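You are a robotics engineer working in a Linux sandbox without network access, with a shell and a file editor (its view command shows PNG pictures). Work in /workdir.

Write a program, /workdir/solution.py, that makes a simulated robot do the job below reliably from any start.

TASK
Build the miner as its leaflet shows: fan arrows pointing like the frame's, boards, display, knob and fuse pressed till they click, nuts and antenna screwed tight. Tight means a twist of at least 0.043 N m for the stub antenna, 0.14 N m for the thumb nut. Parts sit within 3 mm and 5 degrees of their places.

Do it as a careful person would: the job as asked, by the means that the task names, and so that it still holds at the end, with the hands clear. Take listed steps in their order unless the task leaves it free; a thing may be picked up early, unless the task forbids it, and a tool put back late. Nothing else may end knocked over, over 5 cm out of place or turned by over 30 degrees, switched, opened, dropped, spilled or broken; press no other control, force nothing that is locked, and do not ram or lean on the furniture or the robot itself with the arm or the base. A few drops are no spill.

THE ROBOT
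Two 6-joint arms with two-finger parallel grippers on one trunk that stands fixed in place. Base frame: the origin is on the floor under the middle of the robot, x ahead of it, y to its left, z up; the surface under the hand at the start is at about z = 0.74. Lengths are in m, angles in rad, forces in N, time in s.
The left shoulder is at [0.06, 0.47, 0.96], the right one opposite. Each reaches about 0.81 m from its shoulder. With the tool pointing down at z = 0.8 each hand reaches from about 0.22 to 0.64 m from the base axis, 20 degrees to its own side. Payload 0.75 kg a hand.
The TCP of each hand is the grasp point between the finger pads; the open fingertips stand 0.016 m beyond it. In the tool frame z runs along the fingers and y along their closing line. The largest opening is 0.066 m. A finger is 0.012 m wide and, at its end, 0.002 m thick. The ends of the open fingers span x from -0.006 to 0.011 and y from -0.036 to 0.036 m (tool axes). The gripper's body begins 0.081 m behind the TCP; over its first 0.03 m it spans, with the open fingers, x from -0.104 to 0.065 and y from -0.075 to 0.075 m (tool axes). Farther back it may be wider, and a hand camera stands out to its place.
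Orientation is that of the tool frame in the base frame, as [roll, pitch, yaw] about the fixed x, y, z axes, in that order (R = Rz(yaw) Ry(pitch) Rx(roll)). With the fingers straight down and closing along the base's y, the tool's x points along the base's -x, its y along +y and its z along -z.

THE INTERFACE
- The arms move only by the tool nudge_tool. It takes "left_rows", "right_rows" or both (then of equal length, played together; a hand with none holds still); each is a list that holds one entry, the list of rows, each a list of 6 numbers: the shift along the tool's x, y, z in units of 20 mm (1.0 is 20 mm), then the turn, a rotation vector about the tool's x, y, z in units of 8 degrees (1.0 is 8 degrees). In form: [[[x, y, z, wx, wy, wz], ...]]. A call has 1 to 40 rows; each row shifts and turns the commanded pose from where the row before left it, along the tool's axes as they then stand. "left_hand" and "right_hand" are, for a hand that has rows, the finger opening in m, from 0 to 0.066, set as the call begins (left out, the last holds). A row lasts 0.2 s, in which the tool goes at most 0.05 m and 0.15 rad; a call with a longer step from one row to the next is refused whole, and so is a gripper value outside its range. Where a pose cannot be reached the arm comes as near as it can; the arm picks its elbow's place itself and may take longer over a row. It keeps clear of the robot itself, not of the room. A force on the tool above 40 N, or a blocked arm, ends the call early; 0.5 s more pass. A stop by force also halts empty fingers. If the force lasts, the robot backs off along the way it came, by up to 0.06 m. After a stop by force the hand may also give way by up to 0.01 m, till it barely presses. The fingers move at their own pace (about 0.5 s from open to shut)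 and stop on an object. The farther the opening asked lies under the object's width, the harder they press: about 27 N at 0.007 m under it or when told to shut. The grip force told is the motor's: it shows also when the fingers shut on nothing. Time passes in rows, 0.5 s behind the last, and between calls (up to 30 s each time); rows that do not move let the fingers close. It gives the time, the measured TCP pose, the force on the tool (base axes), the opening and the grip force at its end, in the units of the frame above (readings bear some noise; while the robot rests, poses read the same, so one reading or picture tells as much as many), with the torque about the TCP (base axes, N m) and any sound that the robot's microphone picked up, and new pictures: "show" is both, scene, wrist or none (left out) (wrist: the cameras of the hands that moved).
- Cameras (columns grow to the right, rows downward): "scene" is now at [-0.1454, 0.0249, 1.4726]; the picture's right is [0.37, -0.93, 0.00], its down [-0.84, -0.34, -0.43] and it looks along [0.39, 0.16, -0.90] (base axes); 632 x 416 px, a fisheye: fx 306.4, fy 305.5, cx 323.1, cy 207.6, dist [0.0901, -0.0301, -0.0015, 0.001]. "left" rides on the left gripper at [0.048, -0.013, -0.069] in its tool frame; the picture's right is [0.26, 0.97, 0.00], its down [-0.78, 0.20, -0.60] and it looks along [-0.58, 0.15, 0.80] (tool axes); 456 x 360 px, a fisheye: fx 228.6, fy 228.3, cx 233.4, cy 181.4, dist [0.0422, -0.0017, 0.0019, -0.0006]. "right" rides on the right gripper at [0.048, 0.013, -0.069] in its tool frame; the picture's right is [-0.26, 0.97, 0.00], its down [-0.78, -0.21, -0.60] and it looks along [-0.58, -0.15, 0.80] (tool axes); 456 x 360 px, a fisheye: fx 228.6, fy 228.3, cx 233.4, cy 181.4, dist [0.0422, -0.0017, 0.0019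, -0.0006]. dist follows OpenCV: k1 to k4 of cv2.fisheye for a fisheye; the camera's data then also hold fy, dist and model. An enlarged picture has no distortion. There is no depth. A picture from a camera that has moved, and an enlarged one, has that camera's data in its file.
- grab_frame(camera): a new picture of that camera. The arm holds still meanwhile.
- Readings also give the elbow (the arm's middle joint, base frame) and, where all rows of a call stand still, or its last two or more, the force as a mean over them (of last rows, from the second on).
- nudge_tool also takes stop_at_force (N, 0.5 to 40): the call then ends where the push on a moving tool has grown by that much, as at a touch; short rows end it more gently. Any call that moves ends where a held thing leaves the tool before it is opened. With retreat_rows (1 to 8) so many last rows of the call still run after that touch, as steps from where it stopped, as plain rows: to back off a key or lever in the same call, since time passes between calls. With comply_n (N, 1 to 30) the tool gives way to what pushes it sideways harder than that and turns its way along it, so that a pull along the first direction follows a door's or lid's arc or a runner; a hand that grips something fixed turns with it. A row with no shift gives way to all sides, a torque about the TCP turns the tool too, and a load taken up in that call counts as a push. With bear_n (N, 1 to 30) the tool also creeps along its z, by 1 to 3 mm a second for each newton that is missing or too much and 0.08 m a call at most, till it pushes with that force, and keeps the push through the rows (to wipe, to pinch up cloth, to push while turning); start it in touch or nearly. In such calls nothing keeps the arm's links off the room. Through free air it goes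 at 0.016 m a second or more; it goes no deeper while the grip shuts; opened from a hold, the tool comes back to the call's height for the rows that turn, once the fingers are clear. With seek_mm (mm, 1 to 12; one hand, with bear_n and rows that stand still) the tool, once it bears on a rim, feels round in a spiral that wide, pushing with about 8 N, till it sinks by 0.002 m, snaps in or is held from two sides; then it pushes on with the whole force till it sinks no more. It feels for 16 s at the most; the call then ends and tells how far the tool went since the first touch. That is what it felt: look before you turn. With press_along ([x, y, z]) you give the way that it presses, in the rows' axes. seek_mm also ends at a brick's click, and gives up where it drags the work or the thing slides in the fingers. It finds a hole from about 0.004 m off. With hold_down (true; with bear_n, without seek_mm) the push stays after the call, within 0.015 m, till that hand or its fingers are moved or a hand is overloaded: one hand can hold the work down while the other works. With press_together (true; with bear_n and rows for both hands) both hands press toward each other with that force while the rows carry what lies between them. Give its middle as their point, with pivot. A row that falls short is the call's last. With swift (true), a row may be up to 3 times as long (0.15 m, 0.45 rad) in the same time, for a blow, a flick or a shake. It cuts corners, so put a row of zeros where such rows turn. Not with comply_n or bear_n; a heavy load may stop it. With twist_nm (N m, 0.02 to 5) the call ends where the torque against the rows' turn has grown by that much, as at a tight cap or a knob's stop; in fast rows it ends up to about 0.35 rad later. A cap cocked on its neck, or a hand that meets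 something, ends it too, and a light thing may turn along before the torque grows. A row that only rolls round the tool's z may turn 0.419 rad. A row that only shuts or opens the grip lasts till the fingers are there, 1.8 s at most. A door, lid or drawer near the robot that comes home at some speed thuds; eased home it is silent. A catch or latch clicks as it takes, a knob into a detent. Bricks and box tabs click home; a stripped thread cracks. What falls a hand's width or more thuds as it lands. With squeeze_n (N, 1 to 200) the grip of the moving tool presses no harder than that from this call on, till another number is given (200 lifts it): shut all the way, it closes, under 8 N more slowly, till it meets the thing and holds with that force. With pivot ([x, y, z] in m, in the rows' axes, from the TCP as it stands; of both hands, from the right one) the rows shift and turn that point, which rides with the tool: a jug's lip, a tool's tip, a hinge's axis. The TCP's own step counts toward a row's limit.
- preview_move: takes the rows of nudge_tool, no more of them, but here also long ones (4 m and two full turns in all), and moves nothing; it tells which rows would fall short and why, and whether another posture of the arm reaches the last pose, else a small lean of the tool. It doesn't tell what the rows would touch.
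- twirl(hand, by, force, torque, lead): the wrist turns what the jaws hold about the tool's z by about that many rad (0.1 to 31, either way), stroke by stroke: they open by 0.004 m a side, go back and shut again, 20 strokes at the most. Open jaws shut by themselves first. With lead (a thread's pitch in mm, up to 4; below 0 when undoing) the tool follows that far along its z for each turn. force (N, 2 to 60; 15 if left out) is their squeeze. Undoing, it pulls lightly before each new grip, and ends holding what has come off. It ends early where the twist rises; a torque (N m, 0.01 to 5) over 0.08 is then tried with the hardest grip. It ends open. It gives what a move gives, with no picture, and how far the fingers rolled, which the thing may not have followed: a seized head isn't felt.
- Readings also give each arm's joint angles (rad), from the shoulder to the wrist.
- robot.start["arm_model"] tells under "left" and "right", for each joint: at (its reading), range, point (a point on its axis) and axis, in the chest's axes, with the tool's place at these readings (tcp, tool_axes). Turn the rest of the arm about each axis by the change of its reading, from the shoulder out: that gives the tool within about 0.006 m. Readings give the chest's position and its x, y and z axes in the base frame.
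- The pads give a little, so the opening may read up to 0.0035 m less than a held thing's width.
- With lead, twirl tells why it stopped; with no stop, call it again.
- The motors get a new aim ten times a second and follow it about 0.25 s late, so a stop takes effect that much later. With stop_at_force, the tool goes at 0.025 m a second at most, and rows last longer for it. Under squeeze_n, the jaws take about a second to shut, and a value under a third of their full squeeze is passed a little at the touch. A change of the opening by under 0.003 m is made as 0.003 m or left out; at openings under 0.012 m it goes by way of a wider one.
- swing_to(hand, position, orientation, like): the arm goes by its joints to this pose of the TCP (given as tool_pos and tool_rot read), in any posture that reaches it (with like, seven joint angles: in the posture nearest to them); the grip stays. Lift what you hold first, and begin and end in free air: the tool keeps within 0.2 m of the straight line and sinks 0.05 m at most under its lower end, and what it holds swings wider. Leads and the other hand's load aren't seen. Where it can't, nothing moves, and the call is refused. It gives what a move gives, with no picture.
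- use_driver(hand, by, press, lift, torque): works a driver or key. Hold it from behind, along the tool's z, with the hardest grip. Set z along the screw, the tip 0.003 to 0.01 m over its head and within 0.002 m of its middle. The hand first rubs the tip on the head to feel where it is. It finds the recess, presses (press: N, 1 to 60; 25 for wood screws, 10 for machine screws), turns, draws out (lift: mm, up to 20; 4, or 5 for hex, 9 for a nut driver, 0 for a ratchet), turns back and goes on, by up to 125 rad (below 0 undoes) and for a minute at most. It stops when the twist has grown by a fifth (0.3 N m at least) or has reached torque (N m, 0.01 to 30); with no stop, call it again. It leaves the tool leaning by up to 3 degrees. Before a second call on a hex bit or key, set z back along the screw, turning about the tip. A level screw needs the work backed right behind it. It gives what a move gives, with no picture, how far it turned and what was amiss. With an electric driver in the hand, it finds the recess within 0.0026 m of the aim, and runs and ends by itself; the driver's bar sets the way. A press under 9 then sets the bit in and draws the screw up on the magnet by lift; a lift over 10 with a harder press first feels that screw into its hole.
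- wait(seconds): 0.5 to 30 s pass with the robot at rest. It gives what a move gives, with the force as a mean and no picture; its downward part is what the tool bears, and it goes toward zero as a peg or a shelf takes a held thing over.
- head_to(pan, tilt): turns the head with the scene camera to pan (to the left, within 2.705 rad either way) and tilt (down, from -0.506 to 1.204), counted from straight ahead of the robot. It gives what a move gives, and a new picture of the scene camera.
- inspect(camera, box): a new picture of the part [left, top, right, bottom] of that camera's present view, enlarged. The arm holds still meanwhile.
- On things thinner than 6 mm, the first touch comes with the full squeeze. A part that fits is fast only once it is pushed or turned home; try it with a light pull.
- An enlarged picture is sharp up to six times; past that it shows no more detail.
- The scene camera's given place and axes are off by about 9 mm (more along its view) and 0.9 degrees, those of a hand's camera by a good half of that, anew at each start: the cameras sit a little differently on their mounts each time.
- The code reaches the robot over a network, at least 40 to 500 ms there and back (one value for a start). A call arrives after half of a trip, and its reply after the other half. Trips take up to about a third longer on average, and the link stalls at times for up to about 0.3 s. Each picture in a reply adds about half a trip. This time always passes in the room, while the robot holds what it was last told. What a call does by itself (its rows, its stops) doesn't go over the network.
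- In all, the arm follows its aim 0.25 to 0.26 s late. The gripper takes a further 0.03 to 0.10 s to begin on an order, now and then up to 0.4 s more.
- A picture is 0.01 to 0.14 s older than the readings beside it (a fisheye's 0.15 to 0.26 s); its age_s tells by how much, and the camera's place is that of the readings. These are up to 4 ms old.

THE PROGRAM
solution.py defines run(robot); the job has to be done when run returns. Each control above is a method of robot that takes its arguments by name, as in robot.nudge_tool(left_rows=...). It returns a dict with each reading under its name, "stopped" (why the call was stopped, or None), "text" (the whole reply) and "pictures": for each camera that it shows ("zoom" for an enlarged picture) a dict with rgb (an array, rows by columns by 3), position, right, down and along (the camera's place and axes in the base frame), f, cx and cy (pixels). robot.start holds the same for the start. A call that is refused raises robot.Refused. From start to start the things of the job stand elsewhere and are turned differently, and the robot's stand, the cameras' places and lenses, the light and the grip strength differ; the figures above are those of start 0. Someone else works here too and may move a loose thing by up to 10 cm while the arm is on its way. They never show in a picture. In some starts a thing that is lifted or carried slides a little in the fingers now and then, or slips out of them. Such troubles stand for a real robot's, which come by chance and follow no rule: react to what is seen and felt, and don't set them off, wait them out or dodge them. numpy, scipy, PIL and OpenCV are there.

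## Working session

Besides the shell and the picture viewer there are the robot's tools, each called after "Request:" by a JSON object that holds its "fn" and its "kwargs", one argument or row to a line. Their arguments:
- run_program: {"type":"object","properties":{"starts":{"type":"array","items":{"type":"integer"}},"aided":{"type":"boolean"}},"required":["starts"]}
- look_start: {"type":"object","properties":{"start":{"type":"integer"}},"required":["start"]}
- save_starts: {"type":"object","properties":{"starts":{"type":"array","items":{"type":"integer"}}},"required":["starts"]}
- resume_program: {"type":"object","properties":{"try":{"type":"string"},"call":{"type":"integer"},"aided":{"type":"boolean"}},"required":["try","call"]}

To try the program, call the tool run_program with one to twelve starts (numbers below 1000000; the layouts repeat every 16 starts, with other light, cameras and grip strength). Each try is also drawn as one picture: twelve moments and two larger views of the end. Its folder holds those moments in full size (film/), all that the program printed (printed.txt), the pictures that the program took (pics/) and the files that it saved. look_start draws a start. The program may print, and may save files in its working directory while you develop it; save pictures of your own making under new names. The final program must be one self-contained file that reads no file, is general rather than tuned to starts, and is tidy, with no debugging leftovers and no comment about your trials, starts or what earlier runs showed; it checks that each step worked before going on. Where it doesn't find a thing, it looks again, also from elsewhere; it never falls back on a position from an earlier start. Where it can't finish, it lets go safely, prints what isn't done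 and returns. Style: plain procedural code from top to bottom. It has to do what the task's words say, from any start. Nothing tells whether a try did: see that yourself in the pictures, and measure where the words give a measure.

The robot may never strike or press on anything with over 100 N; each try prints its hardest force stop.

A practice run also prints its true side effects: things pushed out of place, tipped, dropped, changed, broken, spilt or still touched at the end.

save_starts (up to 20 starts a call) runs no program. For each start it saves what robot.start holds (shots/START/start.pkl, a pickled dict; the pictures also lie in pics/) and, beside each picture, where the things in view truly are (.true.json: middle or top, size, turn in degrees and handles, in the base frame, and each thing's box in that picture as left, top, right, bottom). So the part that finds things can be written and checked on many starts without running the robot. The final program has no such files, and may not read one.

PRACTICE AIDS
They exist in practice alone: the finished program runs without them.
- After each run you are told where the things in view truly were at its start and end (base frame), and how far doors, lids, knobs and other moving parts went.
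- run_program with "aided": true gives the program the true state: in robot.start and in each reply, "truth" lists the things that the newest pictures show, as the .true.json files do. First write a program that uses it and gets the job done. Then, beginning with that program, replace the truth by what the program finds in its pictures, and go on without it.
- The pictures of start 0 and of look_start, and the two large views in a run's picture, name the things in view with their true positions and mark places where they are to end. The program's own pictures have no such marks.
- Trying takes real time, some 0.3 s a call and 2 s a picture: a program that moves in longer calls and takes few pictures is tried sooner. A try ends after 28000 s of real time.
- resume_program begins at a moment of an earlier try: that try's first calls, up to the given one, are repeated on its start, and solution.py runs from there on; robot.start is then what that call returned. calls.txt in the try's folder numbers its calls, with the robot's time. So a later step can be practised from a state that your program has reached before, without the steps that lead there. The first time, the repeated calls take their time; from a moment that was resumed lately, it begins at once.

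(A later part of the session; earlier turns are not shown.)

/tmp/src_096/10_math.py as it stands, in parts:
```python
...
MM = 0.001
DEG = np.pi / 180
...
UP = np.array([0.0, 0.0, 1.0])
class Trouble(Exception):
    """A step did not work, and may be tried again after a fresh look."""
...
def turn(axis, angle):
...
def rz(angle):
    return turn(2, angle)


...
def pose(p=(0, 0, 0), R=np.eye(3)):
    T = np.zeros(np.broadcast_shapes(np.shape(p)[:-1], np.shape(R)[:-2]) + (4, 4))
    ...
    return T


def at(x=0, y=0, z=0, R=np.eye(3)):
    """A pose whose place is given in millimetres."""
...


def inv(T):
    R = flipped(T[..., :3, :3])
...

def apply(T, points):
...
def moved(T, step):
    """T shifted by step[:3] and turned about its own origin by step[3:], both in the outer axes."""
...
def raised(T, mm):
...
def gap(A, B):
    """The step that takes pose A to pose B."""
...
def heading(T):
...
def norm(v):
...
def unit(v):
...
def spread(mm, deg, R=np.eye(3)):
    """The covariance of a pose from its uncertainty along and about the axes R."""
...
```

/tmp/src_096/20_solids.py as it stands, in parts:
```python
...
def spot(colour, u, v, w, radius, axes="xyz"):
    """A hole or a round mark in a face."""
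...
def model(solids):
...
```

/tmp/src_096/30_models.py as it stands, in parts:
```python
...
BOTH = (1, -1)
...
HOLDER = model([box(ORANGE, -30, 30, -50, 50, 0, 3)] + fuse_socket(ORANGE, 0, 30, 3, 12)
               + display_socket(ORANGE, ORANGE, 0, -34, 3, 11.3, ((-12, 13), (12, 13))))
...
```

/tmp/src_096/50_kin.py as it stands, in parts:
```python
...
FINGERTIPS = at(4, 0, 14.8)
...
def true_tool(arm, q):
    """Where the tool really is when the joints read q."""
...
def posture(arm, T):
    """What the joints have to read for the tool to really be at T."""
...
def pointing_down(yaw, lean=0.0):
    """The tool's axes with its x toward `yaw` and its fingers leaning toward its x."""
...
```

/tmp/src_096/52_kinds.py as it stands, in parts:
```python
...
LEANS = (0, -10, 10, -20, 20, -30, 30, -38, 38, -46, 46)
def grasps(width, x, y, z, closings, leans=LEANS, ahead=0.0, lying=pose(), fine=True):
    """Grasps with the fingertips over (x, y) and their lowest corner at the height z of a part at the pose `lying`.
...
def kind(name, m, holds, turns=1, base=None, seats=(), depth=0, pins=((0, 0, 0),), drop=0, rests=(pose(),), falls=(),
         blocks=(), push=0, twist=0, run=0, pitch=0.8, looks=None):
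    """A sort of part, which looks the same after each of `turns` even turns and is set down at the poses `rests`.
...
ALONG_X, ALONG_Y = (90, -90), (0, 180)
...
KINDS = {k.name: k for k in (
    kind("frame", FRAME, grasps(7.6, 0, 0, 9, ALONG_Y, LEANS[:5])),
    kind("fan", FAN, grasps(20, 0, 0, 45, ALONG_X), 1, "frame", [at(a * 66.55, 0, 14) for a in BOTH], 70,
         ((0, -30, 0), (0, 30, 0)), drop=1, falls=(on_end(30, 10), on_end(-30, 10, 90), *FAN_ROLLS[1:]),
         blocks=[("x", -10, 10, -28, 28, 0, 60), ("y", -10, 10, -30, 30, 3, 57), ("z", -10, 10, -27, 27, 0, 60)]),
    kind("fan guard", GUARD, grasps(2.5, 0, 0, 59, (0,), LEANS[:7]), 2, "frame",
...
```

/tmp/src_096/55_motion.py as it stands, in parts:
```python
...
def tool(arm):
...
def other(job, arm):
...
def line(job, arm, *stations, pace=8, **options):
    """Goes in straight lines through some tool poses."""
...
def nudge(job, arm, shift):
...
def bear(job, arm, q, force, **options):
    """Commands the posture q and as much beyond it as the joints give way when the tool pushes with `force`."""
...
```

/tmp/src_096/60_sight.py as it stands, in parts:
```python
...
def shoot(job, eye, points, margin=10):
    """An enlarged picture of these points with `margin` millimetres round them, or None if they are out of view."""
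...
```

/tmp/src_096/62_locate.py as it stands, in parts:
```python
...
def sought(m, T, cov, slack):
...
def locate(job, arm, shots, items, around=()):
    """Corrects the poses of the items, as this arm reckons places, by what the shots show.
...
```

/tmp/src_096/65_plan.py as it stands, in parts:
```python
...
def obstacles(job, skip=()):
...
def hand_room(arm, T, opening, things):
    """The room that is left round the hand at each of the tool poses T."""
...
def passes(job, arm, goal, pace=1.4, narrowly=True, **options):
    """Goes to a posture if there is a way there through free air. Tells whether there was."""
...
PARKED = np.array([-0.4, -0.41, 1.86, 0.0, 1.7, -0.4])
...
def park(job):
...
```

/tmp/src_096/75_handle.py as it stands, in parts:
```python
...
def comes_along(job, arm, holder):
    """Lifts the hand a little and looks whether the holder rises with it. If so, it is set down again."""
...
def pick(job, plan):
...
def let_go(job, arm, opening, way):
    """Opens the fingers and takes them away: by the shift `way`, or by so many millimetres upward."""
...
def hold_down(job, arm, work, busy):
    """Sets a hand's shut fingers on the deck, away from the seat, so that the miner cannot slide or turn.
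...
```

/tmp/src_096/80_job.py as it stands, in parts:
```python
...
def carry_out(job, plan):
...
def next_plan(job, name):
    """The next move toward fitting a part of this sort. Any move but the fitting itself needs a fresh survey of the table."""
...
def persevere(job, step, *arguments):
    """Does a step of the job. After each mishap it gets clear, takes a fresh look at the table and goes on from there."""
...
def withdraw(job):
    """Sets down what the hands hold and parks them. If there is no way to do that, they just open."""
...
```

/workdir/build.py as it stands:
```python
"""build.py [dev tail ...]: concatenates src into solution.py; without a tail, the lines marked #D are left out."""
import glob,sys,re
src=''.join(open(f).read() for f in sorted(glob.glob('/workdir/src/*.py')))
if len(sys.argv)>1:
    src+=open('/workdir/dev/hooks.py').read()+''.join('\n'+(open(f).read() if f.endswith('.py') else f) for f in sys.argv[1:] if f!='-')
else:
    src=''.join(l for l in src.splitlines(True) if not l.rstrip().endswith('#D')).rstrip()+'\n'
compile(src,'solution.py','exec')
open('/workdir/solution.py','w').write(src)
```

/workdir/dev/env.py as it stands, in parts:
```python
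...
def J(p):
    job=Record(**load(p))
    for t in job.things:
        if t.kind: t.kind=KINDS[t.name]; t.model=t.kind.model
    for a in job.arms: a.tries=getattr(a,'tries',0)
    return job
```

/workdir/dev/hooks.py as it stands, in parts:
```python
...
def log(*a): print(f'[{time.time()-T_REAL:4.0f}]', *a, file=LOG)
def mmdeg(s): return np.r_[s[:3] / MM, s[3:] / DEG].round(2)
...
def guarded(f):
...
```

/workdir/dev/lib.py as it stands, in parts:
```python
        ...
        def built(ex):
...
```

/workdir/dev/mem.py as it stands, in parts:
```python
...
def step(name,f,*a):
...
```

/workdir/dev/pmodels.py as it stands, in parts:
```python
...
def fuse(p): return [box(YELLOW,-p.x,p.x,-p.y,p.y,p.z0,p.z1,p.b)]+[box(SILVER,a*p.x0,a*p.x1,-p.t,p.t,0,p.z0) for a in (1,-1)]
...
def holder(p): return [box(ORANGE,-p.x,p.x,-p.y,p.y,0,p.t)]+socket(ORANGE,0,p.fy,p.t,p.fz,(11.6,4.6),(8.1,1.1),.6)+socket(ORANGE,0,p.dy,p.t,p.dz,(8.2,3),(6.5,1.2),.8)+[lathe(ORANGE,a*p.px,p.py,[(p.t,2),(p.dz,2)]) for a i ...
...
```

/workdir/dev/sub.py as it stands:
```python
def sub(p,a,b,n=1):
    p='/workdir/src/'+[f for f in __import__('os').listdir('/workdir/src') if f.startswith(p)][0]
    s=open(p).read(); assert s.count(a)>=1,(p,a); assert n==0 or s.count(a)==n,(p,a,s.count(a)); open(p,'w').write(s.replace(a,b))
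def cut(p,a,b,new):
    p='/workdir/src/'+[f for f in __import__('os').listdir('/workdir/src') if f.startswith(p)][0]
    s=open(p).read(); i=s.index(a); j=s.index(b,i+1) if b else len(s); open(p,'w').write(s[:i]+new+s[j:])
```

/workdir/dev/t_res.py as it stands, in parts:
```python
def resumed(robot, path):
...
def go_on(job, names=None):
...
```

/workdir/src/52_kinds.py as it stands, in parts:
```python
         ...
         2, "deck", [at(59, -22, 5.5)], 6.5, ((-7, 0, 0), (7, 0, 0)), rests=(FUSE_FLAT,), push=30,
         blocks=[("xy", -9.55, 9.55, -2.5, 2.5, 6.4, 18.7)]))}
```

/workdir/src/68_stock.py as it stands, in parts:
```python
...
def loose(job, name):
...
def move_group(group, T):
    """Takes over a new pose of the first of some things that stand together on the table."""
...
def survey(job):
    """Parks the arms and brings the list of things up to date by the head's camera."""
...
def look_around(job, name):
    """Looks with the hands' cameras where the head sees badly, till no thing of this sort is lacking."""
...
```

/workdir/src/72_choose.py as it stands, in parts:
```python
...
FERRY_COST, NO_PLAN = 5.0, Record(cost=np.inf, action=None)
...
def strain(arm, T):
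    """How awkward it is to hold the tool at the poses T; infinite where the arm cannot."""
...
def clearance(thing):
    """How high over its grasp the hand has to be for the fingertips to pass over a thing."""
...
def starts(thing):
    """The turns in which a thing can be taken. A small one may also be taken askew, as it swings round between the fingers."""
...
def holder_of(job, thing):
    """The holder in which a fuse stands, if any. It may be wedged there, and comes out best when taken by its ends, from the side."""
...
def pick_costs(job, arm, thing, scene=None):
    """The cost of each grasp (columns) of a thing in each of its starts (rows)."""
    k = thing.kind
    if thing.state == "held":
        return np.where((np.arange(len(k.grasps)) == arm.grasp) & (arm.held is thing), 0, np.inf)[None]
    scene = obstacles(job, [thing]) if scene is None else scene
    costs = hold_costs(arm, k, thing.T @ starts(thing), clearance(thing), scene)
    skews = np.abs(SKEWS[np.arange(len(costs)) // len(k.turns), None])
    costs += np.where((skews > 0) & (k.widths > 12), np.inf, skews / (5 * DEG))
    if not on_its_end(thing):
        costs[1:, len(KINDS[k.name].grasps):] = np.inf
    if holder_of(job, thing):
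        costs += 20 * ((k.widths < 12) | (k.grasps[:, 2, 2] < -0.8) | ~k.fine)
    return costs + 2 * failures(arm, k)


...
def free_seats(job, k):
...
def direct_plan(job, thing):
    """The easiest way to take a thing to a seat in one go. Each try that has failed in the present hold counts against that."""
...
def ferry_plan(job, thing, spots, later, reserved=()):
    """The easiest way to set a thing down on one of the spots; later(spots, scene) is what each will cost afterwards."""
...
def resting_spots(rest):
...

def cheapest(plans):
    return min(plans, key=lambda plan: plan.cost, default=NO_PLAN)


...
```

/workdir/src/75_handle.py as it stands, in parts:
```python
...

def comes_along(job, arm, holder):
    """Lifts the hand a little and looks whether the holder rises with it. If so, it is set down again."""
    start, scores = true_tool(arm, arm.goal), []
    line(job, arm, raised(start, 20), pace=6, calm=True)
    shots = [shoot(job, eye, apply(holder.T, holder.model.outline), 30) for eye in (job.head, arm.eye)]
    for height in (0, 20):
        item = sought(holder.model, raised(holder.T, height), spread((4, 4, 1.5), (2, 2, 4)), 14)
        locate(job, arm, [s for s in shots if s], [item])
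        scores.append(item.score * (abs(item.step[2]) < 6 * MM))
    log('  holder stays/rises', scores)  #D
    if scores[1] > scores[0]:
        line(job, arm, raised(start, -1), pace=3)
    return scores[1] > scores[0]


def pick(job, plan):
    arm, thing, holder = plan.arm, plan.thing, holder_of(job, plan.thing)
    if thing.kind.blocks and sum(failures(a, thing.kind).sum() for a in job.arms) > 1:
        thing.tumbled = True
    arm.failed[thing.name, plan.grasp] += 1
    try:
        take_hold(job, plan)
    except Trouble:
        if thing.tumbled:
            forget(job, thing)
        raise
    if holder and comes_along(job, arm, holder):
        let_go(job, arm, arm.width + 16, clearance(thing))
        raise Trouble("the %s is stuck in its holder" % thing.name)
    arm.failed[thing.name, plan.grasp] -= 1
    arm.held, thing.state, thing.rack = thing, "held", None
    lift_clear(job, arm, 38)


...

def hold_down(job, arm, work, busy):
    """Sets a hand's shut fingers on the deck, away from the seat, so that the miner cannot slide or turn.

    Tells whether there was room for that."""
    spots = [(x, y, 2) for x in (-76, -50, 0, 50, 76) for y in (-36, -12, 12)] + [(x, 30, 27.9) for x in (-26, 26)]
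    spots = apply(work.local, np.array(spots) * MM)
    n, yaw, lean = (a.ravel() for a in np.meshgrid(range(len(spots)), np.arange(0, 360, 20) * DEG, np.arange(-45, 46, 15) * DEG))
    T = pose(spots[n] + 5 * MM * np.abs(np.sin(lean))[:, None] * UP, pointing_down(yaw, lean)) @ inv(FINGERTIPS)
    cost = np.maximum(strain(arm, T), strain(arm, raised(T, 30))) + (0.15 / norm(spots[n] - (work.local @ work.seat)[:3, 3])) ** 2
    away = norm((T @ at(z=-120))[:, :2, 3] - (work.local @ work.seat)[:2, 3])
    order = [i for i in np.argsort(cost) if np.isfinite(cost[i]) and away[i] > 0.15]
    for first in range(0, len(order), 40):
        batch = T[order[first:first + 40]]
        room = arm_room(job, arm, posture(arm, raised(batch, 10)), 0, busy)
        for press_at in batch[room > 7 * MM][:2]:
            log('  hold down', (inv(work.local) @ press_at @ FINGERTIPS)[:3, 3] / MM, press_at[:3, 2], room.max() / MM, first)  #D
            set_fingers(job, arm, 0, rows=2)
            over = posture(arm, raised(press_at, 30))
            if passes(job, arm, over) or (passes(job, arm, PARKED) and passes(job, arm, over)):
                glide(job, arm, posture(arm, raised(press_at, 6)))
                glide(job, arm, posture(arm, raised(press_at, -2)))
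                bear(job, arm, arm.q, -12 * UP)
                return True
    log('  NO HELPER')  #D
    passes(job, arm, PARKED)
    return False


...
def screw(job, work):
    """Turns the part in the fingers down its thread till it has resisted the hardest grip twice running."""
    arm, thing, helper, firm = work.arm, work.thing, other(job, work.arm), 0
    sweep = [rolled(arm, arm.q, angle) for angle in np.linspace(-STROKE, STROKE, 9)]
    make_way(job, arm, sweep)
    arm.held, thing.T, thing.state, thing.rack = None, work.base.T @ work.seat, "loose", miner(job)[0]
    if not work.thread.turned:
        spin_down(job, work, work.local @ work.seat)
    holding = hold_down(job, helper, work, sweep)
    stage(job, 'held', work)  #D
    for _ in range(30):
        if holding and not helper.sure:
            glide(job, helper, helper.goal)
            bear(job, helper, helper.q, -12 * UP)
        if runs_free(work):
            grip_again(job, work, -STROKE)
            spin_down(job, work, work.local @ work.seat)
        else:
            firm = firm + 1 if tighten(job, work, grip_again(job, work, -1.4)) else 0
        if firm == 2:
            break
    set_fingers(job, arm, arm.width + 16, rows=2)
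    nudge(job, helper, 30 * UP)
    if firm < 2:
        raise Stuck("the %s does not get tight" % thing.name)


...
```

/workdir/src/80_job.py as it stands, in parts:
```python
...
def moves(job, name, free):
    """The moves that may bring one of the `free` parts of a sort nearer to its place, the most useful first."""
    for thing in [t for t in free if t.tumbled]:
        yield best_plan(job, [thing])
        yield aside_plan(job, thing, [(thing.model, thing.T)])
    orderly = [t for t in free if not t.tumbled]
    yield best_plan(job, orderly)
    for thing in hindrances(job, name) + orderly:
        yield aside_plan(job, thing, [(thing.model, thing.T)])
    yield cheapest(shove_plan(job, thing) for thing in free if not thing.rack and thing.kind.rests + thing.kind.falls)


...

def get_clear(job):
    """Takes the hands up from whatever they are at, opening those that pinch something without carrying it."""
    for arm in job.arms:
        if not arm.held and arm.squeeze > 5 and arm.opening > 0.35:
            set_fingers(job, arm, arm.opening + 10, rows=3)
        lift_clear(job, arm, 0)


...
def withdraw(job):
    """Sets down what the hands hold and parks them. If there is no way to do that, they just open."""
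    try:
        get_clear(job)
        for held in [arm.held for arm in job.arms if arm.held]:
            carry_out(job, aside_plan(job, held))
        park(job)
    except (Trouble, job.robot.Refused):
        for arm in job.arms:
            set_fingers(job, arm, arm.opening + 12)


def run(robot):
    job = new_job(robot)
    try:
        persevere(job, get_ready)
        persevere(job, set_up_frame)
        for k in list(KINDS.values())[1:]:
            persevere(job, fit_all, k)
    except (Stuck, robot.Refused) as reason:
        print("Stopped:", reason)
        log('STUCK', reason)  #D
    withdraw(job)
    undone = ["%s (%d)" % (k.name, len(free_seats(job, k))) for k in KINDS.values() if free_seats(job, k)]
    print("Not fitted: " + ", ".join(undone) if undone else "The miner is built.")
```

```bash
cd /workdir && cat src/55_motion.py src/65_plan.py
```

```text
# ---------------------------------------------------------------- talking to the robot

def read_pose(reply, name):
    return pose(reply[name + "_tool_pos"], Rotation.from_euler("xyz", reply[name + "_tool_rot"]).as_matrix())


def take_readings(job, reply):
    for arm in job.arms:
        told = np.delete(reply[arm.name + "_joint angles"], 2)
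        solved = joints_for(arm.side, read_pose(reply, arm.name))
        arm.q = solved if np.abs(solved - told).max() < 1.0 * DEG else told
        arm.opening = reply[arm.name + "_opening"] / MM
        arm.squeeze = reply[arm.name + "_finger_force"]
        arm.force = np.array(reply[arm.name + "_contact_force"])
        arm.twist = reply[arm.name + "_torque"][2]


def call(job, control, **arguments):
    reply = getattr(job.robot, control)(**arguments)
    called(job, control, arguments, reply)  #D
    if control != "inspect":
        take_readings(job, reply)
        job.clicks += "snap" in reply["text"] or "click" in reply["text"]
        for arm in job.arms:
            arm.sure = arm.sure and arm.name + " hand out of reach" not in reply["text"]
            if reply["stopped"]:
                lose_aim(arm)
    return reply


def tool(arm):
    return true_tool(arm, arm.q)


def other(job, arm):
    return job.arms[arm is job.arms[0]]


# ---------------------------------------------------------------- moving an arm

def on_grid(T):
    """A pose as the robot stores it, so that the commanded pose can be followed without drift."""
    angles = np.round(Rotation.from_matrix(T[:3, :3]).as_euler("xyz"), 3)
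    return np.round(T[:3, 3], 4), angles


def aim_pose(arm, aim):
    p, angles = on_grid(tool_at(arm.side, aim))
    return pose(p, Rotation.from_euler("xyz", angles).as_matrix())


def rows_to(A, B):
    step = gap(A, B)
    n = int(max(norm(step[:3]) / 0.048, norm(step[3:]) / 0.145)) + 1
    rows = []
    for k in range(n):
        R = moved(A, step * k / n)[:3, :3]
        rows.append(np.r_[R.T @ step[:3] / 0.02, R.T @ step[3:] / (8 * DEG)] / n)
    return rows


def play(job, arm, aims, rest=1, opening=None, **options):
    """Commands the joint angles `aims`, a row each, and then stands still for `rest` rows."""
    rows = []
    for aim in aims:
        rows += rows_to(aim_pose(arm, arm.aim), aim_pose(arm, aim))
        arm.aim = aim
    rows += [np.zeros(6)] * rest
    if opening is not None:
        options[arm.name + "_hand"] = float(np.clip(opening, 0, 66)) * MM
    while rows:
        reply = call(job, "nudge_tool", **{arm.name + "_rows": [np.array(rows[:40]).tolist()]}, **options)
        rows = rows[40:]
        if reply["stopped"]:
            break
    return reply


def lose_aim(arm):
    """After the robot has moved the command by itself, it is known only from the readings."""
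    arm.goal, arm.lead, arm.sure = arm.q.copy(), np.zeros(6), False
    arm.aim = arm.goal - sag(arm.side, arm.goal)


def lead_to(arm, q):
    """The command for the next posture, which lies ahead of it by the joints' sag and friction."""
    arm.lead = np.clip(arm.lead + 3 * (q - arm.goal), -PLAY, PLAY)
    arm.goal = q
    return q - sag(arm.side, q) + arm.lead


def check_move(job, mover, reply):
    """Raises Trouble if a hand has lost its load, or if something has held up the arm that moved."""
    stop = reply["stopped"] or ""
    for arm in job.arms:
        if arm.held and (arm.opening < max(arm.width - 6, 0.35) or ("left the" in stop and "(%s" % other(job, arm).name not in stop)):
            thing, arm.held = arm.held, None
            thing.T = tool(arm) @ arm.grip
            lose(job, thing)
            raise Trouble("the %s has slipped from the %s hand" % (thing.name, arm.name))
    if (stop and "left the" not in stop) or norm((tool(mover) - true_tool(mover, mover.goal))[:3, 3]) > 30 * MM:
        lose_aim(mover)
        raise Trouble("something is in the way of the %s arm" % mover.name)


def glide(job, arm, q):
    """Goes straight to a posture by the joints, which is exact and also makes the commanded pose known."""
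    aim = lead_to(arm, q)
    p, angles = on_grid(tool_at(arm.side, aim))
    try:
        reply = call(job, "swing_to", hand=arm.name, position=p.tolist(), orientation=angles.tolist(),
                     like=np.insert(aim, 2, 0).tolist())
        if not reply["stopped"]:
            arm.aim, arm.sure = aim, True
    except job.robot.Refused:
        log('  REFUSED')  #D
        reply = play(job, arm, np.linspace(arm.aim, aim, int(np.abs(aim - arm.aim).max() / 0.13) + 2)[1:])
        if "out of reach" in reply["text"]:
            lose_aim(arm)
            raise Trouble("the %s arm comes too near the robot" % arm.name)
    check_move(job, arm, reply)


def follow(job, arm, path, calm=False, **options):
    """Takes the joints through a path of postures.

    With `calm` the command falls back at the end, so that the arm does not creep on while pictures are taken."""
    if not arm.sure:
        glide(job, arm, arm.goal)
    aims = [lead_to(arm, q) for q in path]
    if calm:
        aims += [aims[-1]] * 3 + [aims[-1] - 0.8 * arm.lead]
        arm.lead = 0.2 * arm.lead
    check_move(job, arm, play(job, arm, aims, **options))


def eased(n):
    t = np.arange(1, n + 1) / n
    return t - 0.8 * np.sin(2 * np.pi * t) / (2 * np.pi)


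def straight(arm, start, T, pace):
    """The postures of a straight line between two tool poses, about `pace` millimetres apart."""
    step = gap(start, T)
    n = int(max(norm(step[:3]) / (pace * MM), norm(step[3:]) / min(0.08, pace * DEG))) + 1
    return posture(arm, np.array([moved(start, t * step) for t in eased(n)]))


def line(job, arm, *stations, pace=8, **options):
    """Goes in straight lines through some tool poses."""
    path = np.vstack([straight(arm, A, B, pace) for A, B in zip((true_tool(arm, arm.goal), *stations), stations)])
    if leeway(arm, path).min() < -0.1:
        raise Trouble("a straight move leaves the arm's reach")
    follow(job, arm, path, **options)


def set_fingers(job, arm, opening, rows=4, **options):
    return play(job, arm, [], rest=rows, opening=opening, **options)


def nudge(job, arm, shift):
    glide(job, arm, posture(arm, shifted(true_tool(arm, arm.goal), shift * MM)))


def lack(arm, T, points):
    """How far some points of the tool are beside, and how far over, where they would be at the pose T, in millimetres."""
    error = (apply(tool(arm), points) - apply(T, points)) / MM
    return norm(error[:, :2]).max(), error[:, 2].mean()


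def arrive(job, arm, T, points, within):
    """Comes down to the tool pose T, again and again, till the readings put `points` where they belong.

    Each stroke turns every joint through its friction in the same way, so what it lacks repeats and can be learnt."""
    down = posture(arm, T) - posture(arm, raised(T, 9))
    way = np.where((down < -0.1 * DEG) & (np.arange(6) != 1), -1, 1)
    stroke = way * np.maximum(way * down, LEAST_STROKE)
    for k in range(10):
        q = posture(arm, moved(T, arm.bias))
        glide(job, arm, q - stroke)
        glide(job, arm, q)
        aside, over = lack(arm, T, points)
        log('    arrive', k, round(over, 1), round(aside, 1))  #D
        if aside < within * (1 + 0.1 * k) and abs(over) < 1.2:
            return
        if k and max(aside, over) > (12 if k == 1 else 5):
            raise Trouble("something is in the way of the %s hand" % arm.name)
        arm.bias = np.clip(arm.bias + max(1 / (k + 1), 0.3) * gap(tool(arm), T), -MOST_BIAS, MOST_BIAS)


def ease_off(job, arm, q):
    """Takes the push off a hand that touches something in the posture q."""
    arm.goal, arm.lead = q, np.zeros(6)
    glide(job, arm, q)


def bear(job, arm, q, force, **options):
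    """Commands the posture q and as much beyond it as the joints give way when the tool pushes with `force`."""
    reached = tool_at(arm.side, q + np.vstack([np.zeros(6), 1e-5 * np.eye(6)]))
    tips = carried(reached, FINGERTIPS[None, :3, 3])[:, 0]
    torque = (tips[1:] - tips[0]) @ force / 1e-5
    aim = q - sag(arm.side, q) + torque / STIFFNESS + np.clip(torque / STIFFNESS, -PLAY, PLAY)
    return play(job, arm, arm.aim + eased(3)[:, None] * (aim - arm.aim), **options)

# ---------------------------------------------------------------- keeping clear

STAND = model([box(DARK, -300, 185, -700, 700, 700, 835)]
              + [box(DARK, -100, x, s * 470 - y, s * 470 + y, 800, z) for s in BOTH for x, y, z in ((185, 65, 915), (155, 112, 915))])
LINK = model([box(DARK, -30, 330, -32, 32, -32, 32)])
FAR = 50 * MM


@lru_cache(None)
def hand_dots(side, opening):
    """Points on a hand, and the extra room that each of them needs."""
    solids = hand_model(side, opening).solids
    tips, rest = dotted(model(solids[:12]), 5), dotted(model(solids[12:]), 18)
    return np.vstack([tips, rest]), np.r_[np.clip(-0.08 * tips[:, 2], 0, 4 * MM), np.full(len(rest), 7 * MM)]


def distances(points, obstacles):
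    """How far each point is from the nearest obstacle, up to FAR."""
    flat = points.reshape(-1, 3)
    nearest = np.full(len(flat), FAR)
    for m, T in obstacles:
        corners = apply(T, m.outline)
        i = np.flatnonzero(((flat > corners.min(0) - FAR) & (flat < corners.max(0) + FAR)).all(1))
        local = apply(inv(T), flat[i])
        for centre, half in zip(m.centres, m.halves) if len(i) else ():
            d = np.abs(local - centre) - half
            nearest[i] = np.minimum(nearest[i], norm(np.maximum(d, 0)) + np.minimum(d.max(1), 0))
    return nearest.reshape(points.shape[:-1])


def arm_bodies(arm, q):
    elbow, wrist, _ = linkage(arm.side, q)
    d, T = wrist - elbow, true_tool(arm, q)
    bodies = [(hand_model(arm.side, round(arm.opening)), T),
              (LINK, pose(elbow, rz(np.arctan2(d[1], d[0])) @ ry(-np.arcsin(d[2] / FOREARM))))]
    return bodies + ([(arm.held.model, T @ arm.grip)] if arm.held else [])


def known_things(job, skip=()):
    return [(t.model, t.T) for t in job.things if t.state != "held" and not any(t is s for s in skip)]


def obstacles(job, skip=()):
    return [(STAND, pose())] + job.scenery + known_things(job, skip)


def hand_room(arm, T, opening, things):
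    """The room that is left round the hand at each of the tool poses T."""
    dots, extra = hand_dots(arm.side, round(opening))
    points = carried(T, dots)
    return (np.minimum(distances(points, things), points[..., 2] - TABLE) - extra).min(-1)


def room_between(arm, q, opening, bodies):
    """The room, scaled to compare with other rooms, that an arm in each of the postures q leaves to the other arm's bodies."""
    elbow, wrist, _ = linkage(arm.side, q)
    dots, extra = hand_dots(arm.side, round(opening))
    hand = (distances(carried(true_tool(arm, q), dots[::3]), bodies) - extra[::3]).min(-1)
    return np.minimum(3 * (hand - 25 * MM), 10 * (distances(np.linspace(elbow, wrist, 7, axis=-2), bodies).min(-1) - 37 * MM))


def rooms(job, arm, q, opening=None, busy=()):
    """The room round the hand, the forearm and the load (rows) in each of the postures q; the other arm may also go to `busy`."""
    T, things, second = true_tool(arm, q), obstacles(job), other(job, arm)
    neighbour = [body for p in (second.q, *busy) for body in arm_bodies(second, p)]
    elbow, wrist, _ = linkage(arm.side, q)
    opening = arm.opening if opening is None else opening
    room = [hand_room(arm, T, opening, things), room_between(arm, q, opening, neighbour),
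            10 * (distances(np.linspace(elbow, wrist, 7, axis=-2), things).min(-1) - 37 * MM)]
    if arm.held:
        points = carried(T @ arm.grip, arm.held.kind.dots)
        room += [np.minimum(distances(points, things), points[..., 2] - TABLE).min(-1), distances(points, neighbour).min(-1)]
    return np.array(room)


def arm_room(job, arm, q, opening=None, busy=()):
    return rooms(job, arm, q, opening, busy).min(0)


def route(arm, goal, rise, lift, pace):
    """Postures from the arm's present one to `goal`, in an arc that raises the tool by `rise` and the shoulder by `lift`."""
    t = np.linspace(0, 1, 200)[:, None]
    across = np.clip((t - 0.15) / 0.7, 0, 1) if rise or lift else t
    path = arm.goal + (3 - 2 * across) * across ** 2 * (goal - arm.goal)
    arc = np.sin(np.minimum(4 * np.minimum(t, 1 - t), 1) * np.pi / 2)
    higher = path + wrap(posture(arm, shifted(true_tool(arm, path), rise * MM * arc * UP)) - path)
    path = np.clip(higher, np.minimum(path, LOWEST_JOINTS + 0.06), np.maximum(path, HIGHEST_JOINTS - 0.06))
    path[:, 1:2] -= lift * arc
    T = tool_at(arm.side, path)
    steps = gap(T[:-1], T[1:])
    rows = np.r_[0, np.cumsum(np.maximum(norm(steps[:, :3]) / 0.025, norm(steps[:, 3:]) / 0.08) / pace + 1e-9)]
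    marks = eased(int(rows[-1]) + 2) * rows[-1]
    return np.array([np.interp(marks, rows, joint) for joint in path.T]).T


def passes(job, arm, goal, pace=1.4, narrowly=True, **options):
    """Goes to a posture if there is a way there through free air. Tells whether there was."""
    if np.abs(goal - arm.goal).max() < 1e-3 and not options:
        return True
    opening = max(arm.opening, options.get("opening", 0))
    ends, tried = np.array([arm.goal, goal]), []
    at_ends = rooms(job, arm, ends, opening)[..., None] - 2 * MM
    for rise, lift in ((0, 0), (35, 0), (0, 0.12), (70, 0), (40, 0.15), (110, 0), (0, 0.3), (80, 0.2), (40, 0.4), (120, 0.35)):
        path = route(arm, goal, rise, lift, pace)
        steps = np.r_[path, (path[1:] + path[:-1]) / 2]
        away = norm(tool_at(arm.side, steps)[:, :3, 3] - tool_at(arm.side, ends)[:, None, :3, 3])
        room = rooms(job, arm, steps, opening)
        wanted = np.minimum(20 * MM, (at_ends + np.maximum(away - 40 * MM, 0) / 4).min(1))
        if (room >= wanted).all():
            break
        tried.append(((room - np.minimum(wanted - 2 * MM, 8 * MM)).min(), path))
    else:
        spare, path = max(tried, key=lambda t: t[0])
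        if spare < 0 or not narrowly:
            return False
    follow(job, arm, path, **options)
    return True


def travel(job, arm, goal, **options):
    """Goes to a posture, after parking the other arm if the way is not wide open."""
    if not passes(job, arm, goal, narrowly=False, **options):
        passes(job, other(job, arm), PARKED)
        if not passes(job, arm, goal, **options):
            raise Trouble("there is no free way for the %s arm" % arm.name)


def make_way(job, arm, postures):
    """Parks the other arm if it stands near any of these postures."""
    second = other(job, arm)
    if room_between(arm, np.array(postures), 66, arm_bodies(second, second.q)).min() < 20 * MM and not passes(job, second, PARKED):
        raise Trouble("the %s arm cannot make way" % second.name)


PARKED = np.array([-0.4, -0.41, 1.86, 0.0, 1.7, -0.4])


# ---------------------------------------------------------------- places to look from

def viewpoints(arm, target, ranges):
    """Free postures in which the hand's camera sees `target` past the fingers, and the camera's places."""
    yaw, lean, aside, away = (a.ravel() for a in np.meshgrid(
        np.arange(0, 360, 20) * DEG, np.arange(-45, 31, 15) * DEG, np.array([-20, 0, 20]) * DEG, ranges))
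    R = pointing_down(yaw, lean) @ rx(aside)
    camera = moved(arm.eye.mount, arm.eye.error)[:3, 3]
    T = pose(target - (R @ (camera + away[:, None] * unit(np.array([-0.3, 0.08 * arm.side, 0.95])))[..., None])[..., 0], R)
    q = posture(arm, T)
    good = (leeway(arm, q) > 0.03) & (T[:, 0, 3] > 0.22) & (T[:, 2, 3] > TABLE + 0.04)
    return q[good], carried(T[good], camera[None])[:, 0]


def watch(job, arm, points, busy, slope=30, ranges=(0.17, 0.22, 0.28, 0.36)):
    """Brings a hand's camera to where it looks down on some points, while the other arm works in the postures `busy`."""
    target, second = points.mean(0), other(job, arm)
    postures, places = viewpoints(arm, target, ranges)
    d, behind = unit(places - target), unit((eye_pose(job.head)[:3, 3] - target) * (1, 1, 0))
    cost = (((np.arcsin(d[:, 2]) - slope * DEG) / (15 * DEG)) ** 2 + 1.5 * (d @ behind) ** 2 + 10 * norm(places - target)
            + 0.3 * norm(postures - arm.goal))
    order = np.argsort(cost)[:250]
    sight = unit(places[order, None] - points)[:, :, None] * np.geomspace(8 * MM, 0.16, 12)[:, None] + points[:, None]
    blocked = (distances(sight, obstacles(job) + arm_bodies(second, busy[0])) < 0).any(-1).mean(-1)
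    order = order[np.argsort(cost[order] + 4 * blocked)]
    for k in range(0, len(order), 25):
        for i in order[k:k + 25][arm_room(job, arm, postures[order[k:k + 25]], busy=busy) > 22 * MM][:2]:
            log('  watch', d[i], norm(places[i] - target), cost[i])  #D
            if passes(job, arm, postures[i], calm=True):
                return
    passes(job, arm, PARKED)


def park(job):
    for arm in sorted(job.arms, key=lambda a: -tool(a)[2, 3]):
        travel(job, arm, PARKED, **({} if arm.held else {"opening": 66}))
```

```bash
cd /workdir && grep -n "t\.kind and\|if k else\|KINDS.get\|KINDS\[k.name\]\|KINDS\[name\]\|thing.kind and" src/*.py | cut -c1-190; cat src/70_start.py | sed -n 1,40p; grep -n "^def pointing_down" -A5 src/*.py; grep -n "^FINGERTIPS\|FINGERTIPS =" src/*.py
```

```text
src/66_find.py:180:    rests = rests or (KINDS[name].rests if name in KINDS else (pose(),))
src/68_stock.py:4:    k = KINDS.get(name)
src/68_stock.py:5:    return Record(name=name, kind=k, model=(k or LOOKS[name]).model, T=on_table(k, T) if k else T, state="loose",
src/68_stock.py:45:    return (LOOKS[name].count if name in LOOKS else len(KINDS[name].seats)) - sum(t.name == name for t in job.things)
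src/68_stock.py:196:    likely = job.strange + [apply(T, KINDS[name].model.middle) for T, _ in (niches(job, KINDS[name]) if name in KINDS else ())]
src/72_choose.py:60:    k, holds = KINDS[name], []
src/72_choose.py:111:        costs[1:, len(KINDS[k.name].grasps):] = np.inf
src/72_choose.py:392:    parts = [t for t in job.things if t is not frame and t.kind and t.kind.rests]
src/80_job.py:27:    movable = [t for t in job.things if t.state == "loose" and t.name != name and t.kind and t.kind.rests]
# ---------------------------------------------------------------- getting ready

def new_job(robot):
    job = Record(robot=robot, things=[], scenery=[], lost=[], last_seen={}, searches=0, sightings=[], threads={}, clicks=0, doubt=4, surveyed=False)
    job.arms = [Record(name=name, side=side, held=None, grasp=0, tries=0, failed=Counter(), bias=np.zeros(6))
                for name, side in (("left", 1), ("right", -1))]
    take_readings(job, robot.start)
    for arm in job.arms:
        arm.eye = make_eye(arm.name, robot.start["pictures"][arm.name], arm, robot.start)
        lose_aim(arm)
    job.head = make_eye("scene", call(job, "head_to", pan=0.0, tilt=0.9)["pictures"]["scene"])
    job.eyes = [arm.eye for arm in job.arms] + [job.head]
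    set_calibration(job, np.zeros(42))
    return job


def sight_fingers(job, arm):
    """Finds how the hand's camera sits by looking at the fingers."""
    for opening in (66, 36):
        set_fingers(job, arm, opening)
        m, T = model(finger_solids(arm.opening)), tool(arm)
        shot = shoot(job, arm.eye, apply(T, np.array([[0, -44, 0], [0, 44, 0]]) * MM))
        tries = [fit(m, moved(T, np.r_[shift * T[:3, 2], 0, 0, 0]), spread(7, 1.2), shot, 16) for shift in (0, -6 * MM, 6 * MM)]
        found = max(tries, key=lambda f: f.score)
        log(arm.name, 'fingers', mmdeg(gap(pose(), inv(T) @ found.T)), [round(f.score, 2) for f in tries]); show('fing', shot, [(m, found.T)])  #D
        if found.score > 0.3:
            record_sighting(job, shot, found, None)
    set_fingers(job, arm, 66, rows=1)


def sight_frame(job, eye, slack):
    """Takes a picture of the frame and keeps the fit for the calibration. Gives its pose in the camera's axes, or None."""
    T = landmark(job, job.mark)
    shot = shoot(job, eye, apply(T, FRAME.outline), slack / 2)
    if shot is None:
        return None
    turns = (0, -3 * DEG, 3 * DEG) if slack > 12 else (0,)
    found = max((fit(FRAME, T @ at(R=rz(a)), spread(slack / 2, slack / 8), shot, slack, veils=hands(job)) for a in turns),
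                key=lambda f: f.score)
    log(eye.name, 'frame', mmdeg(gap(T, found.T)), round(found.score, 2), found.count); show('frame', shot, [(FRAME, found.T)])  #D
src/50_kin.py:75:def pointing_down(yaw, lean=0.0):
src/50_kin.py-76-    """The tool's axes with its x toward `yaw` and its fingers leaning toward its x."""
src/50_kin.py-77-    return rz(yaw) @ rx(np.pi) @ ry(lean)
src/50_kin.py-78-
src/50_kin.py-79-
src/50_kin.py:14:FINGERTIPS = at(4, 0, 14.8)
```

```bash
cd /workdir && cat > /tmp/e4.py <<'EOF'
exec(open('/workdir/dev/sub.py').read())
sub('52','''         blocks=[("xy", -9.55, 9.55, -2.5, 2.5, 6.4, 18.7)]))}''','''         blocks=[("xy", -9.55, 9.55, -2.5, 2.5, 6.4, 18.7)]))}
MOVABLE = {**KINDS, "holder": kind("holder", HOLDER, grasps(9.2, 0, 30, 5, ALONG_Y, LEANS[:7]) + grasps(23.2, 0, 30, 5, ALONG_X, LEANS[:7]))}''')
sub('68','k = KINDS.get(name)','k = MOVABLE.get(name)')
sub('72','len(KINDS[k.name].grasps):]','len(MOVABLE[k.name].grasps):]')
sub('72','t is not frame and t.kind and t.kind.rests','t is not frame and t.name in KINDS and t.kind.rests')
sub('80','t.name != name and t.kind and t.kind.rests','t.name in KINDS and t.name != name and t.kind.rests')
sub('70','''    job = Record(robot=robot, things=[], scenery=[], lost=[], last_seen={}, searches=0, sightings=[], threads={}, clicks=0, doubt=4, surveyed=False)''',
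'''    job = Record(robot=robot, things=[], scenery=[], lost=[], last_seen={}, searches=0, sightings=[], threads={}, clicks=0,
                 doubt=4, surveyed=False, wedged=None)''')
sub('72','''    if holder_of(job, thing):
        costs += 20 * ((k.widths < 12) | (k.grasps[:, 2, 2] < -0.8) | ~k.fine)
''','''    holder = holder_of(job, thing)
    if holder:
        inward = ((thing.T @ starts(thing))[:, None] @ k.grasps)[..., :2, 2] @ unit((holder.T - thing.T)[:2, 3])
        costs += 20 * ((k.widths < 12) | (inward < 0.55) | ~k.fine)
''')
sub('72','''def cheapest(plans):''','''def holder_plan(job, holder):
    """The easiest way to bring the fuse's holder to where one hand can hold it down while the other pulls, if it is not there."""
    puller, helper = job.wedged.arm, other(job, job.wedged.arm)
    presses = [at(0, 6, 8, pointing_down(a * 90 * DEG, -a * 45 * DEG)) @ inv(FINGERTIPS) for a in BOTH]

    def cost(arm, T, scene):
        blocked = hand_room(arm, raised(T, 12), 30, scene) < 9 * MM if scene else False
        return np.where(blocked, np.inf, np.maximum(strain(arm, T), strain(arm, raised(T, 40))))

    def both(spots, scene):
        return cost(puller, spots @ job.wedged.grasp, scene) + np.min([cost(helper, spots @ T, scene) for T in presses], axis=0)

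    if holder.state == "loose" and np.isfinite(both(holder.T[None], obstacles(job, [holder] + loose(job, "fuse")))[0]):
        return NO_PLAN
    return ferry_plan(job, holder, resting_spots(pose()), both)


def cheapest(plans):''')
cut('75','def comes_along','def pick(','''def comes_along(job, arm, holder):
    """Lifts the hand a little and looks whether the holder rises with it. If so, it is set down again.

    A holder that has done so before is held down by the other hand meanwhile."""
    start, helper, scores = true_tool(arm, arm.goal), other(job, arm), []
    spots = apply(holder.T, np.array([(0, 5, 3), (0, 11, 3), (-7, 5, 3), (7, 5, 3), (0, 17, 3)]) * MM)
    holding = job.wedged and hold_down(job, helper, spots, start[:3, 3], [posture(arm, raised(start, 20))], 25)
    for force in (10, 18, 26) if holding else ():
        if (tool(arm) - start)[2, 3] < 8 * MM:
            bear(job, arm, arm.goal, force * UP, rest=2)
            log('  pull', force, mmdeg(gap(start, tool(arm))), arm.force, helper.force, (tool(helper) @ FINGERTIPS)[2, 3] / MM, arm.opening)  #D
    line(job, arm, raised(start, 20), pace=6, calm=True)
    if holding:
        nudge(job, helper, 30 * UP)
        passes(job, helper, PARKED)
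    shots = [shoot(job, eye, apply(holder.T, holder.model.outline), 30) for eye in (job.head, arm.eye)]
    for height in (0, 20):
        item = sought(holder.model, raised(holder.T, height), spread((4, 4, 1.5), (2, 2, 4)), 14)
        locate(job, arm, [s for s in shots if s], [item])
        scores.append(item.score * (abs(item.step[2]) < 6 * MM))
    log('  holder stays/rises', scores)  #D
    if scores[1] > scores[0]:
        line(job, arm, raised(start, -1), pace=3)
    return scores[1] > scores[0]


''')
sub('75','''        let_go(job, arm, arm.width + 16, clearance(thing))
        raise Trouble("the %s is stuck in its holder" % thing.name)
''','''        job.wedged = job.wedged or Record(home=holder.T, arm=arm, grasp=inv(holder.T) @ tool(arm))
        let_go(job, arm, arm.width + 16, clearance(thing))
        raise Trouble("the %s is stuck in its holder" % thing.name)
    job.things = [t for t in job.things if holder_of(job, t) is not thing]
''')
cut('75','def hold_down','    n, yaw, lean','''def hold_down(job, arm, spots, centre, busy, force):
    """Sets a hand's shut fingers on one of the spots, away from the `centre` of the other hand's work, and presses there.

    Tells whether there was room for that."""
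''')
sub('75','''(0.15 / norm(spots[n] - (work.local @ work.seat)[:3, 3])) ** 2''','''(0.15 / norm(spots[n] - centre).clip(0.05)) ** 2''')
sub('75','''[:, :2, 3] - (work.local @ work.seat)[:2, 3])''','''[:, :2, 3] - centre[:2])''')
sub('75','away[i] > 0.15]','away[i] > 0.125]')
sub('75',"(inv(work.local) @ press_at @ FINGERTIPS)[:3, 3] / MM","((press_at @ FINGERTIPS)[:3, 3] - centre) / MM")
sub('75','''                bear(job, arm, arm.q, -12 * UP)
                return True''','''                bear(job, arm, arm.q, -force * UP)
                return True''')
sub('75','''    holding = hold_down(job, helper, work, sweep)
''','''    spots = np.array([(x, y, 2) for x in (-76, -50, 0, 50, 76) for y in (-36, -12, 12)] + [(x, 30, 27.9) for x in (-26, 26)])
    holding = hold_down(job, helper, apply(work.local, spots * MM), (work.local @ work.seat)[:3, 3], sweep, 12)
''')
sub('75','''    """Turns the part in the fingers down its thread till it has resisted the hardest grip twice running."""''',
'''    """Turns the part in the fingers down its thread till it has resisted the hardest grip twice running.

    The other hand presses on the deck, so that the miner cannot slide or turn."""''')
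sub('80','''    for thing in [t for t in free if t.tumbled]:
        yield best_plan''','''    for holder in filter(None, (holder_of(job, thing) for thing in free if job.wedged)):
        yield holder_plan(job, holder)
    for thing in [t for t in free if t.tumbled]:
        yield best_plan''')
sub('80','''def get_clear(job):''','''def return_holder(job):
    """Puts the fuse's holder back where it was, if it had to be moved."""
    if not job.wedged:
        return
    home, offsets = job.wedged.home, (0, -10, 10, -20, 20)
    spots = home @ np.array([at(x, y, 0, rz(a * DEG)) for x, y, a in product(offsets, offsets, offsets[:3])])
    for _ in range(4):
        survey(job)
        look_around(job, "holder")
        if any(norm(gap(home, t.T) / (35 * MM, 35 * MM, 9 * MM, 0.2, 0.2, 0.35)) < 1 for t in loose(job, "holder")):
            job.wedged = None
            return
        carry_out(job, cheapest(ferry_plan(job, t, spots, lambda spots, scene: 200 * norm((spots - home)[:, :3, 3]))
                                for t in job.things if t.name == "holder"))


def get_clear(job):''')
sub('80','''    """Sets down what the hands hold and parks them. If there is no way to do that, they just open."""''',
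'''    """Sets down what the hands hold, tidies up and parks them. If there is no way to do that, they just open."""''')
sub('80','''        park(job)
    except (Trouble, job.robot.Refused):''','''        persevere(job, return_holder)
        park(job)
    except (Trouble, Stuck, job.robot.Refused):''')
sub('80','''else "The miner is built.")''','''else "The miner is built.")
    if job.wedged:
        print("The fuse's holder is not back in its place.")''')
EOF
python3 /tmp/e4.py && grep -n "class \|^Trouble\|^Stuck" src/*.py; sed -i 's/job.threads = getattr(job, .threads., {})/&; job.wedged = getattr(job, "wedged", None)/; s/if t.kind and not (t.tumbled and hasattr(t.kind, .extra.)): t.kind = KINDS\[t.name\]/if t.name in MOVABLE and not (t.tumbled and hasattr(t.kind, "extra")): t.kind = MOVABLE[t.name]/' dev/hooks.py; grep -n "wedged\|MOVABLE" dev/hooks.py | cut -c1-220; sed -i 's/if t.kind: t.kind=KINDS\[t.name\]/if t.name in MOVABLE: t.kind=MOVABLE[t.name]/; s/    return job$/    job.wedged=getattr(job,"wedged",None); return job/' dev/env.py; cat dev/t_res.py
cat > /tmp/t9.py <<'EOF'
exec(open('/workdir/dev/env.py').read())
for cp in ('097_start156/cp_1150*',):
    job=J(cp); fuse,holder=loose(job,'fuse')[0],loose(job,'holder')[0]; arm=job.arms[1]
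    print(fuse.T[:3,3],holder.T[:3,3],heading(holder.T)/DEG, holder_of(job,fuse) is holder)
    p=direct_plan(job,fuse); print(p.arm.name,p.grasp,p.cost)
    job.wedged=Record(home=holder.T,arm=p.arm,grasp=inv(holder.T)@fuse.T@p.start@fuse.kind.grasps[p.grasp]); job.surveyed=True
    t0=time.time(); p=next_plan(job,'fuse'); print(p.thing.name,p.arm.name,p.grasp,p.cost,p.spot[:3,3],heading(p.spot)/DEG,time.time()-t0)
    move_group([holder,fuse],p.spot)
    p=next_plan(job,'fuse'); print(p.thing.name,p.arm.name,p.grasp,p.cost,p.action.__name__)
EOF
OMP_NUM_THREADS=1 python3 /tmp/t9.py 2>&1 | tail
```

```text
src/10_math.py:17:class Trouble(Exception):
src/10_math.py:21:class Stuck(Exception):
56:    job.last_seen = getattr(job, 'last_seen', {}); job.searches = getattr(job, 'searches', 0); job.threads = getattr(job, 'threads', {}); job.wedged = getattr(job, "wedged", None)
59:        if t.name in MOVABLE and not (t.tumbled and hasattr(t.kind, "extra")): t.kind = MOVABLE[t.name]; t.model = t.kind.model

def resumed(robot, path):
    job = restore(robot, path)
    for t in job.things: t.tumbled = getattr(t, 'tumbled', False)
    for a in job.arms: lose_aim(a)
    return job

def go_on(job, names=None):
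    try:
        get_clear(job); survey(job)
        for k in list(KINDS.values())[1:]:
            if names is None or k.name in names: persevere(job, fit_all, k)
    except Stuck as e: log('STUCK', e)
[ 0.39 -0.32  0.75] [ 0.35 -0.34  0.74] 123.79373732402959 True
right 30 11.143069850674262
holder right 18 8.680094671430659 [ 0.48 -0.03  0.74] 0.0 0.5350379943847656
fuse right 20 7.643069850674262 fit_part
```

```bash
cd /workdir && cat dev/t_res.py > /tmp/t_a.py && cat >> /tmp/t_a.py <<'EOF'

def run(robot):
    job = resumed(robot, '097_start156/cp_1150*')
    go_on(job, ['fuse']); withdraw(job); print(free_seats(job, KINDS['fuse']), job.wedged)
run = guarded(run)
EOF
python3 build.py /tmp/t_a.py
```

```text
(no output)
```

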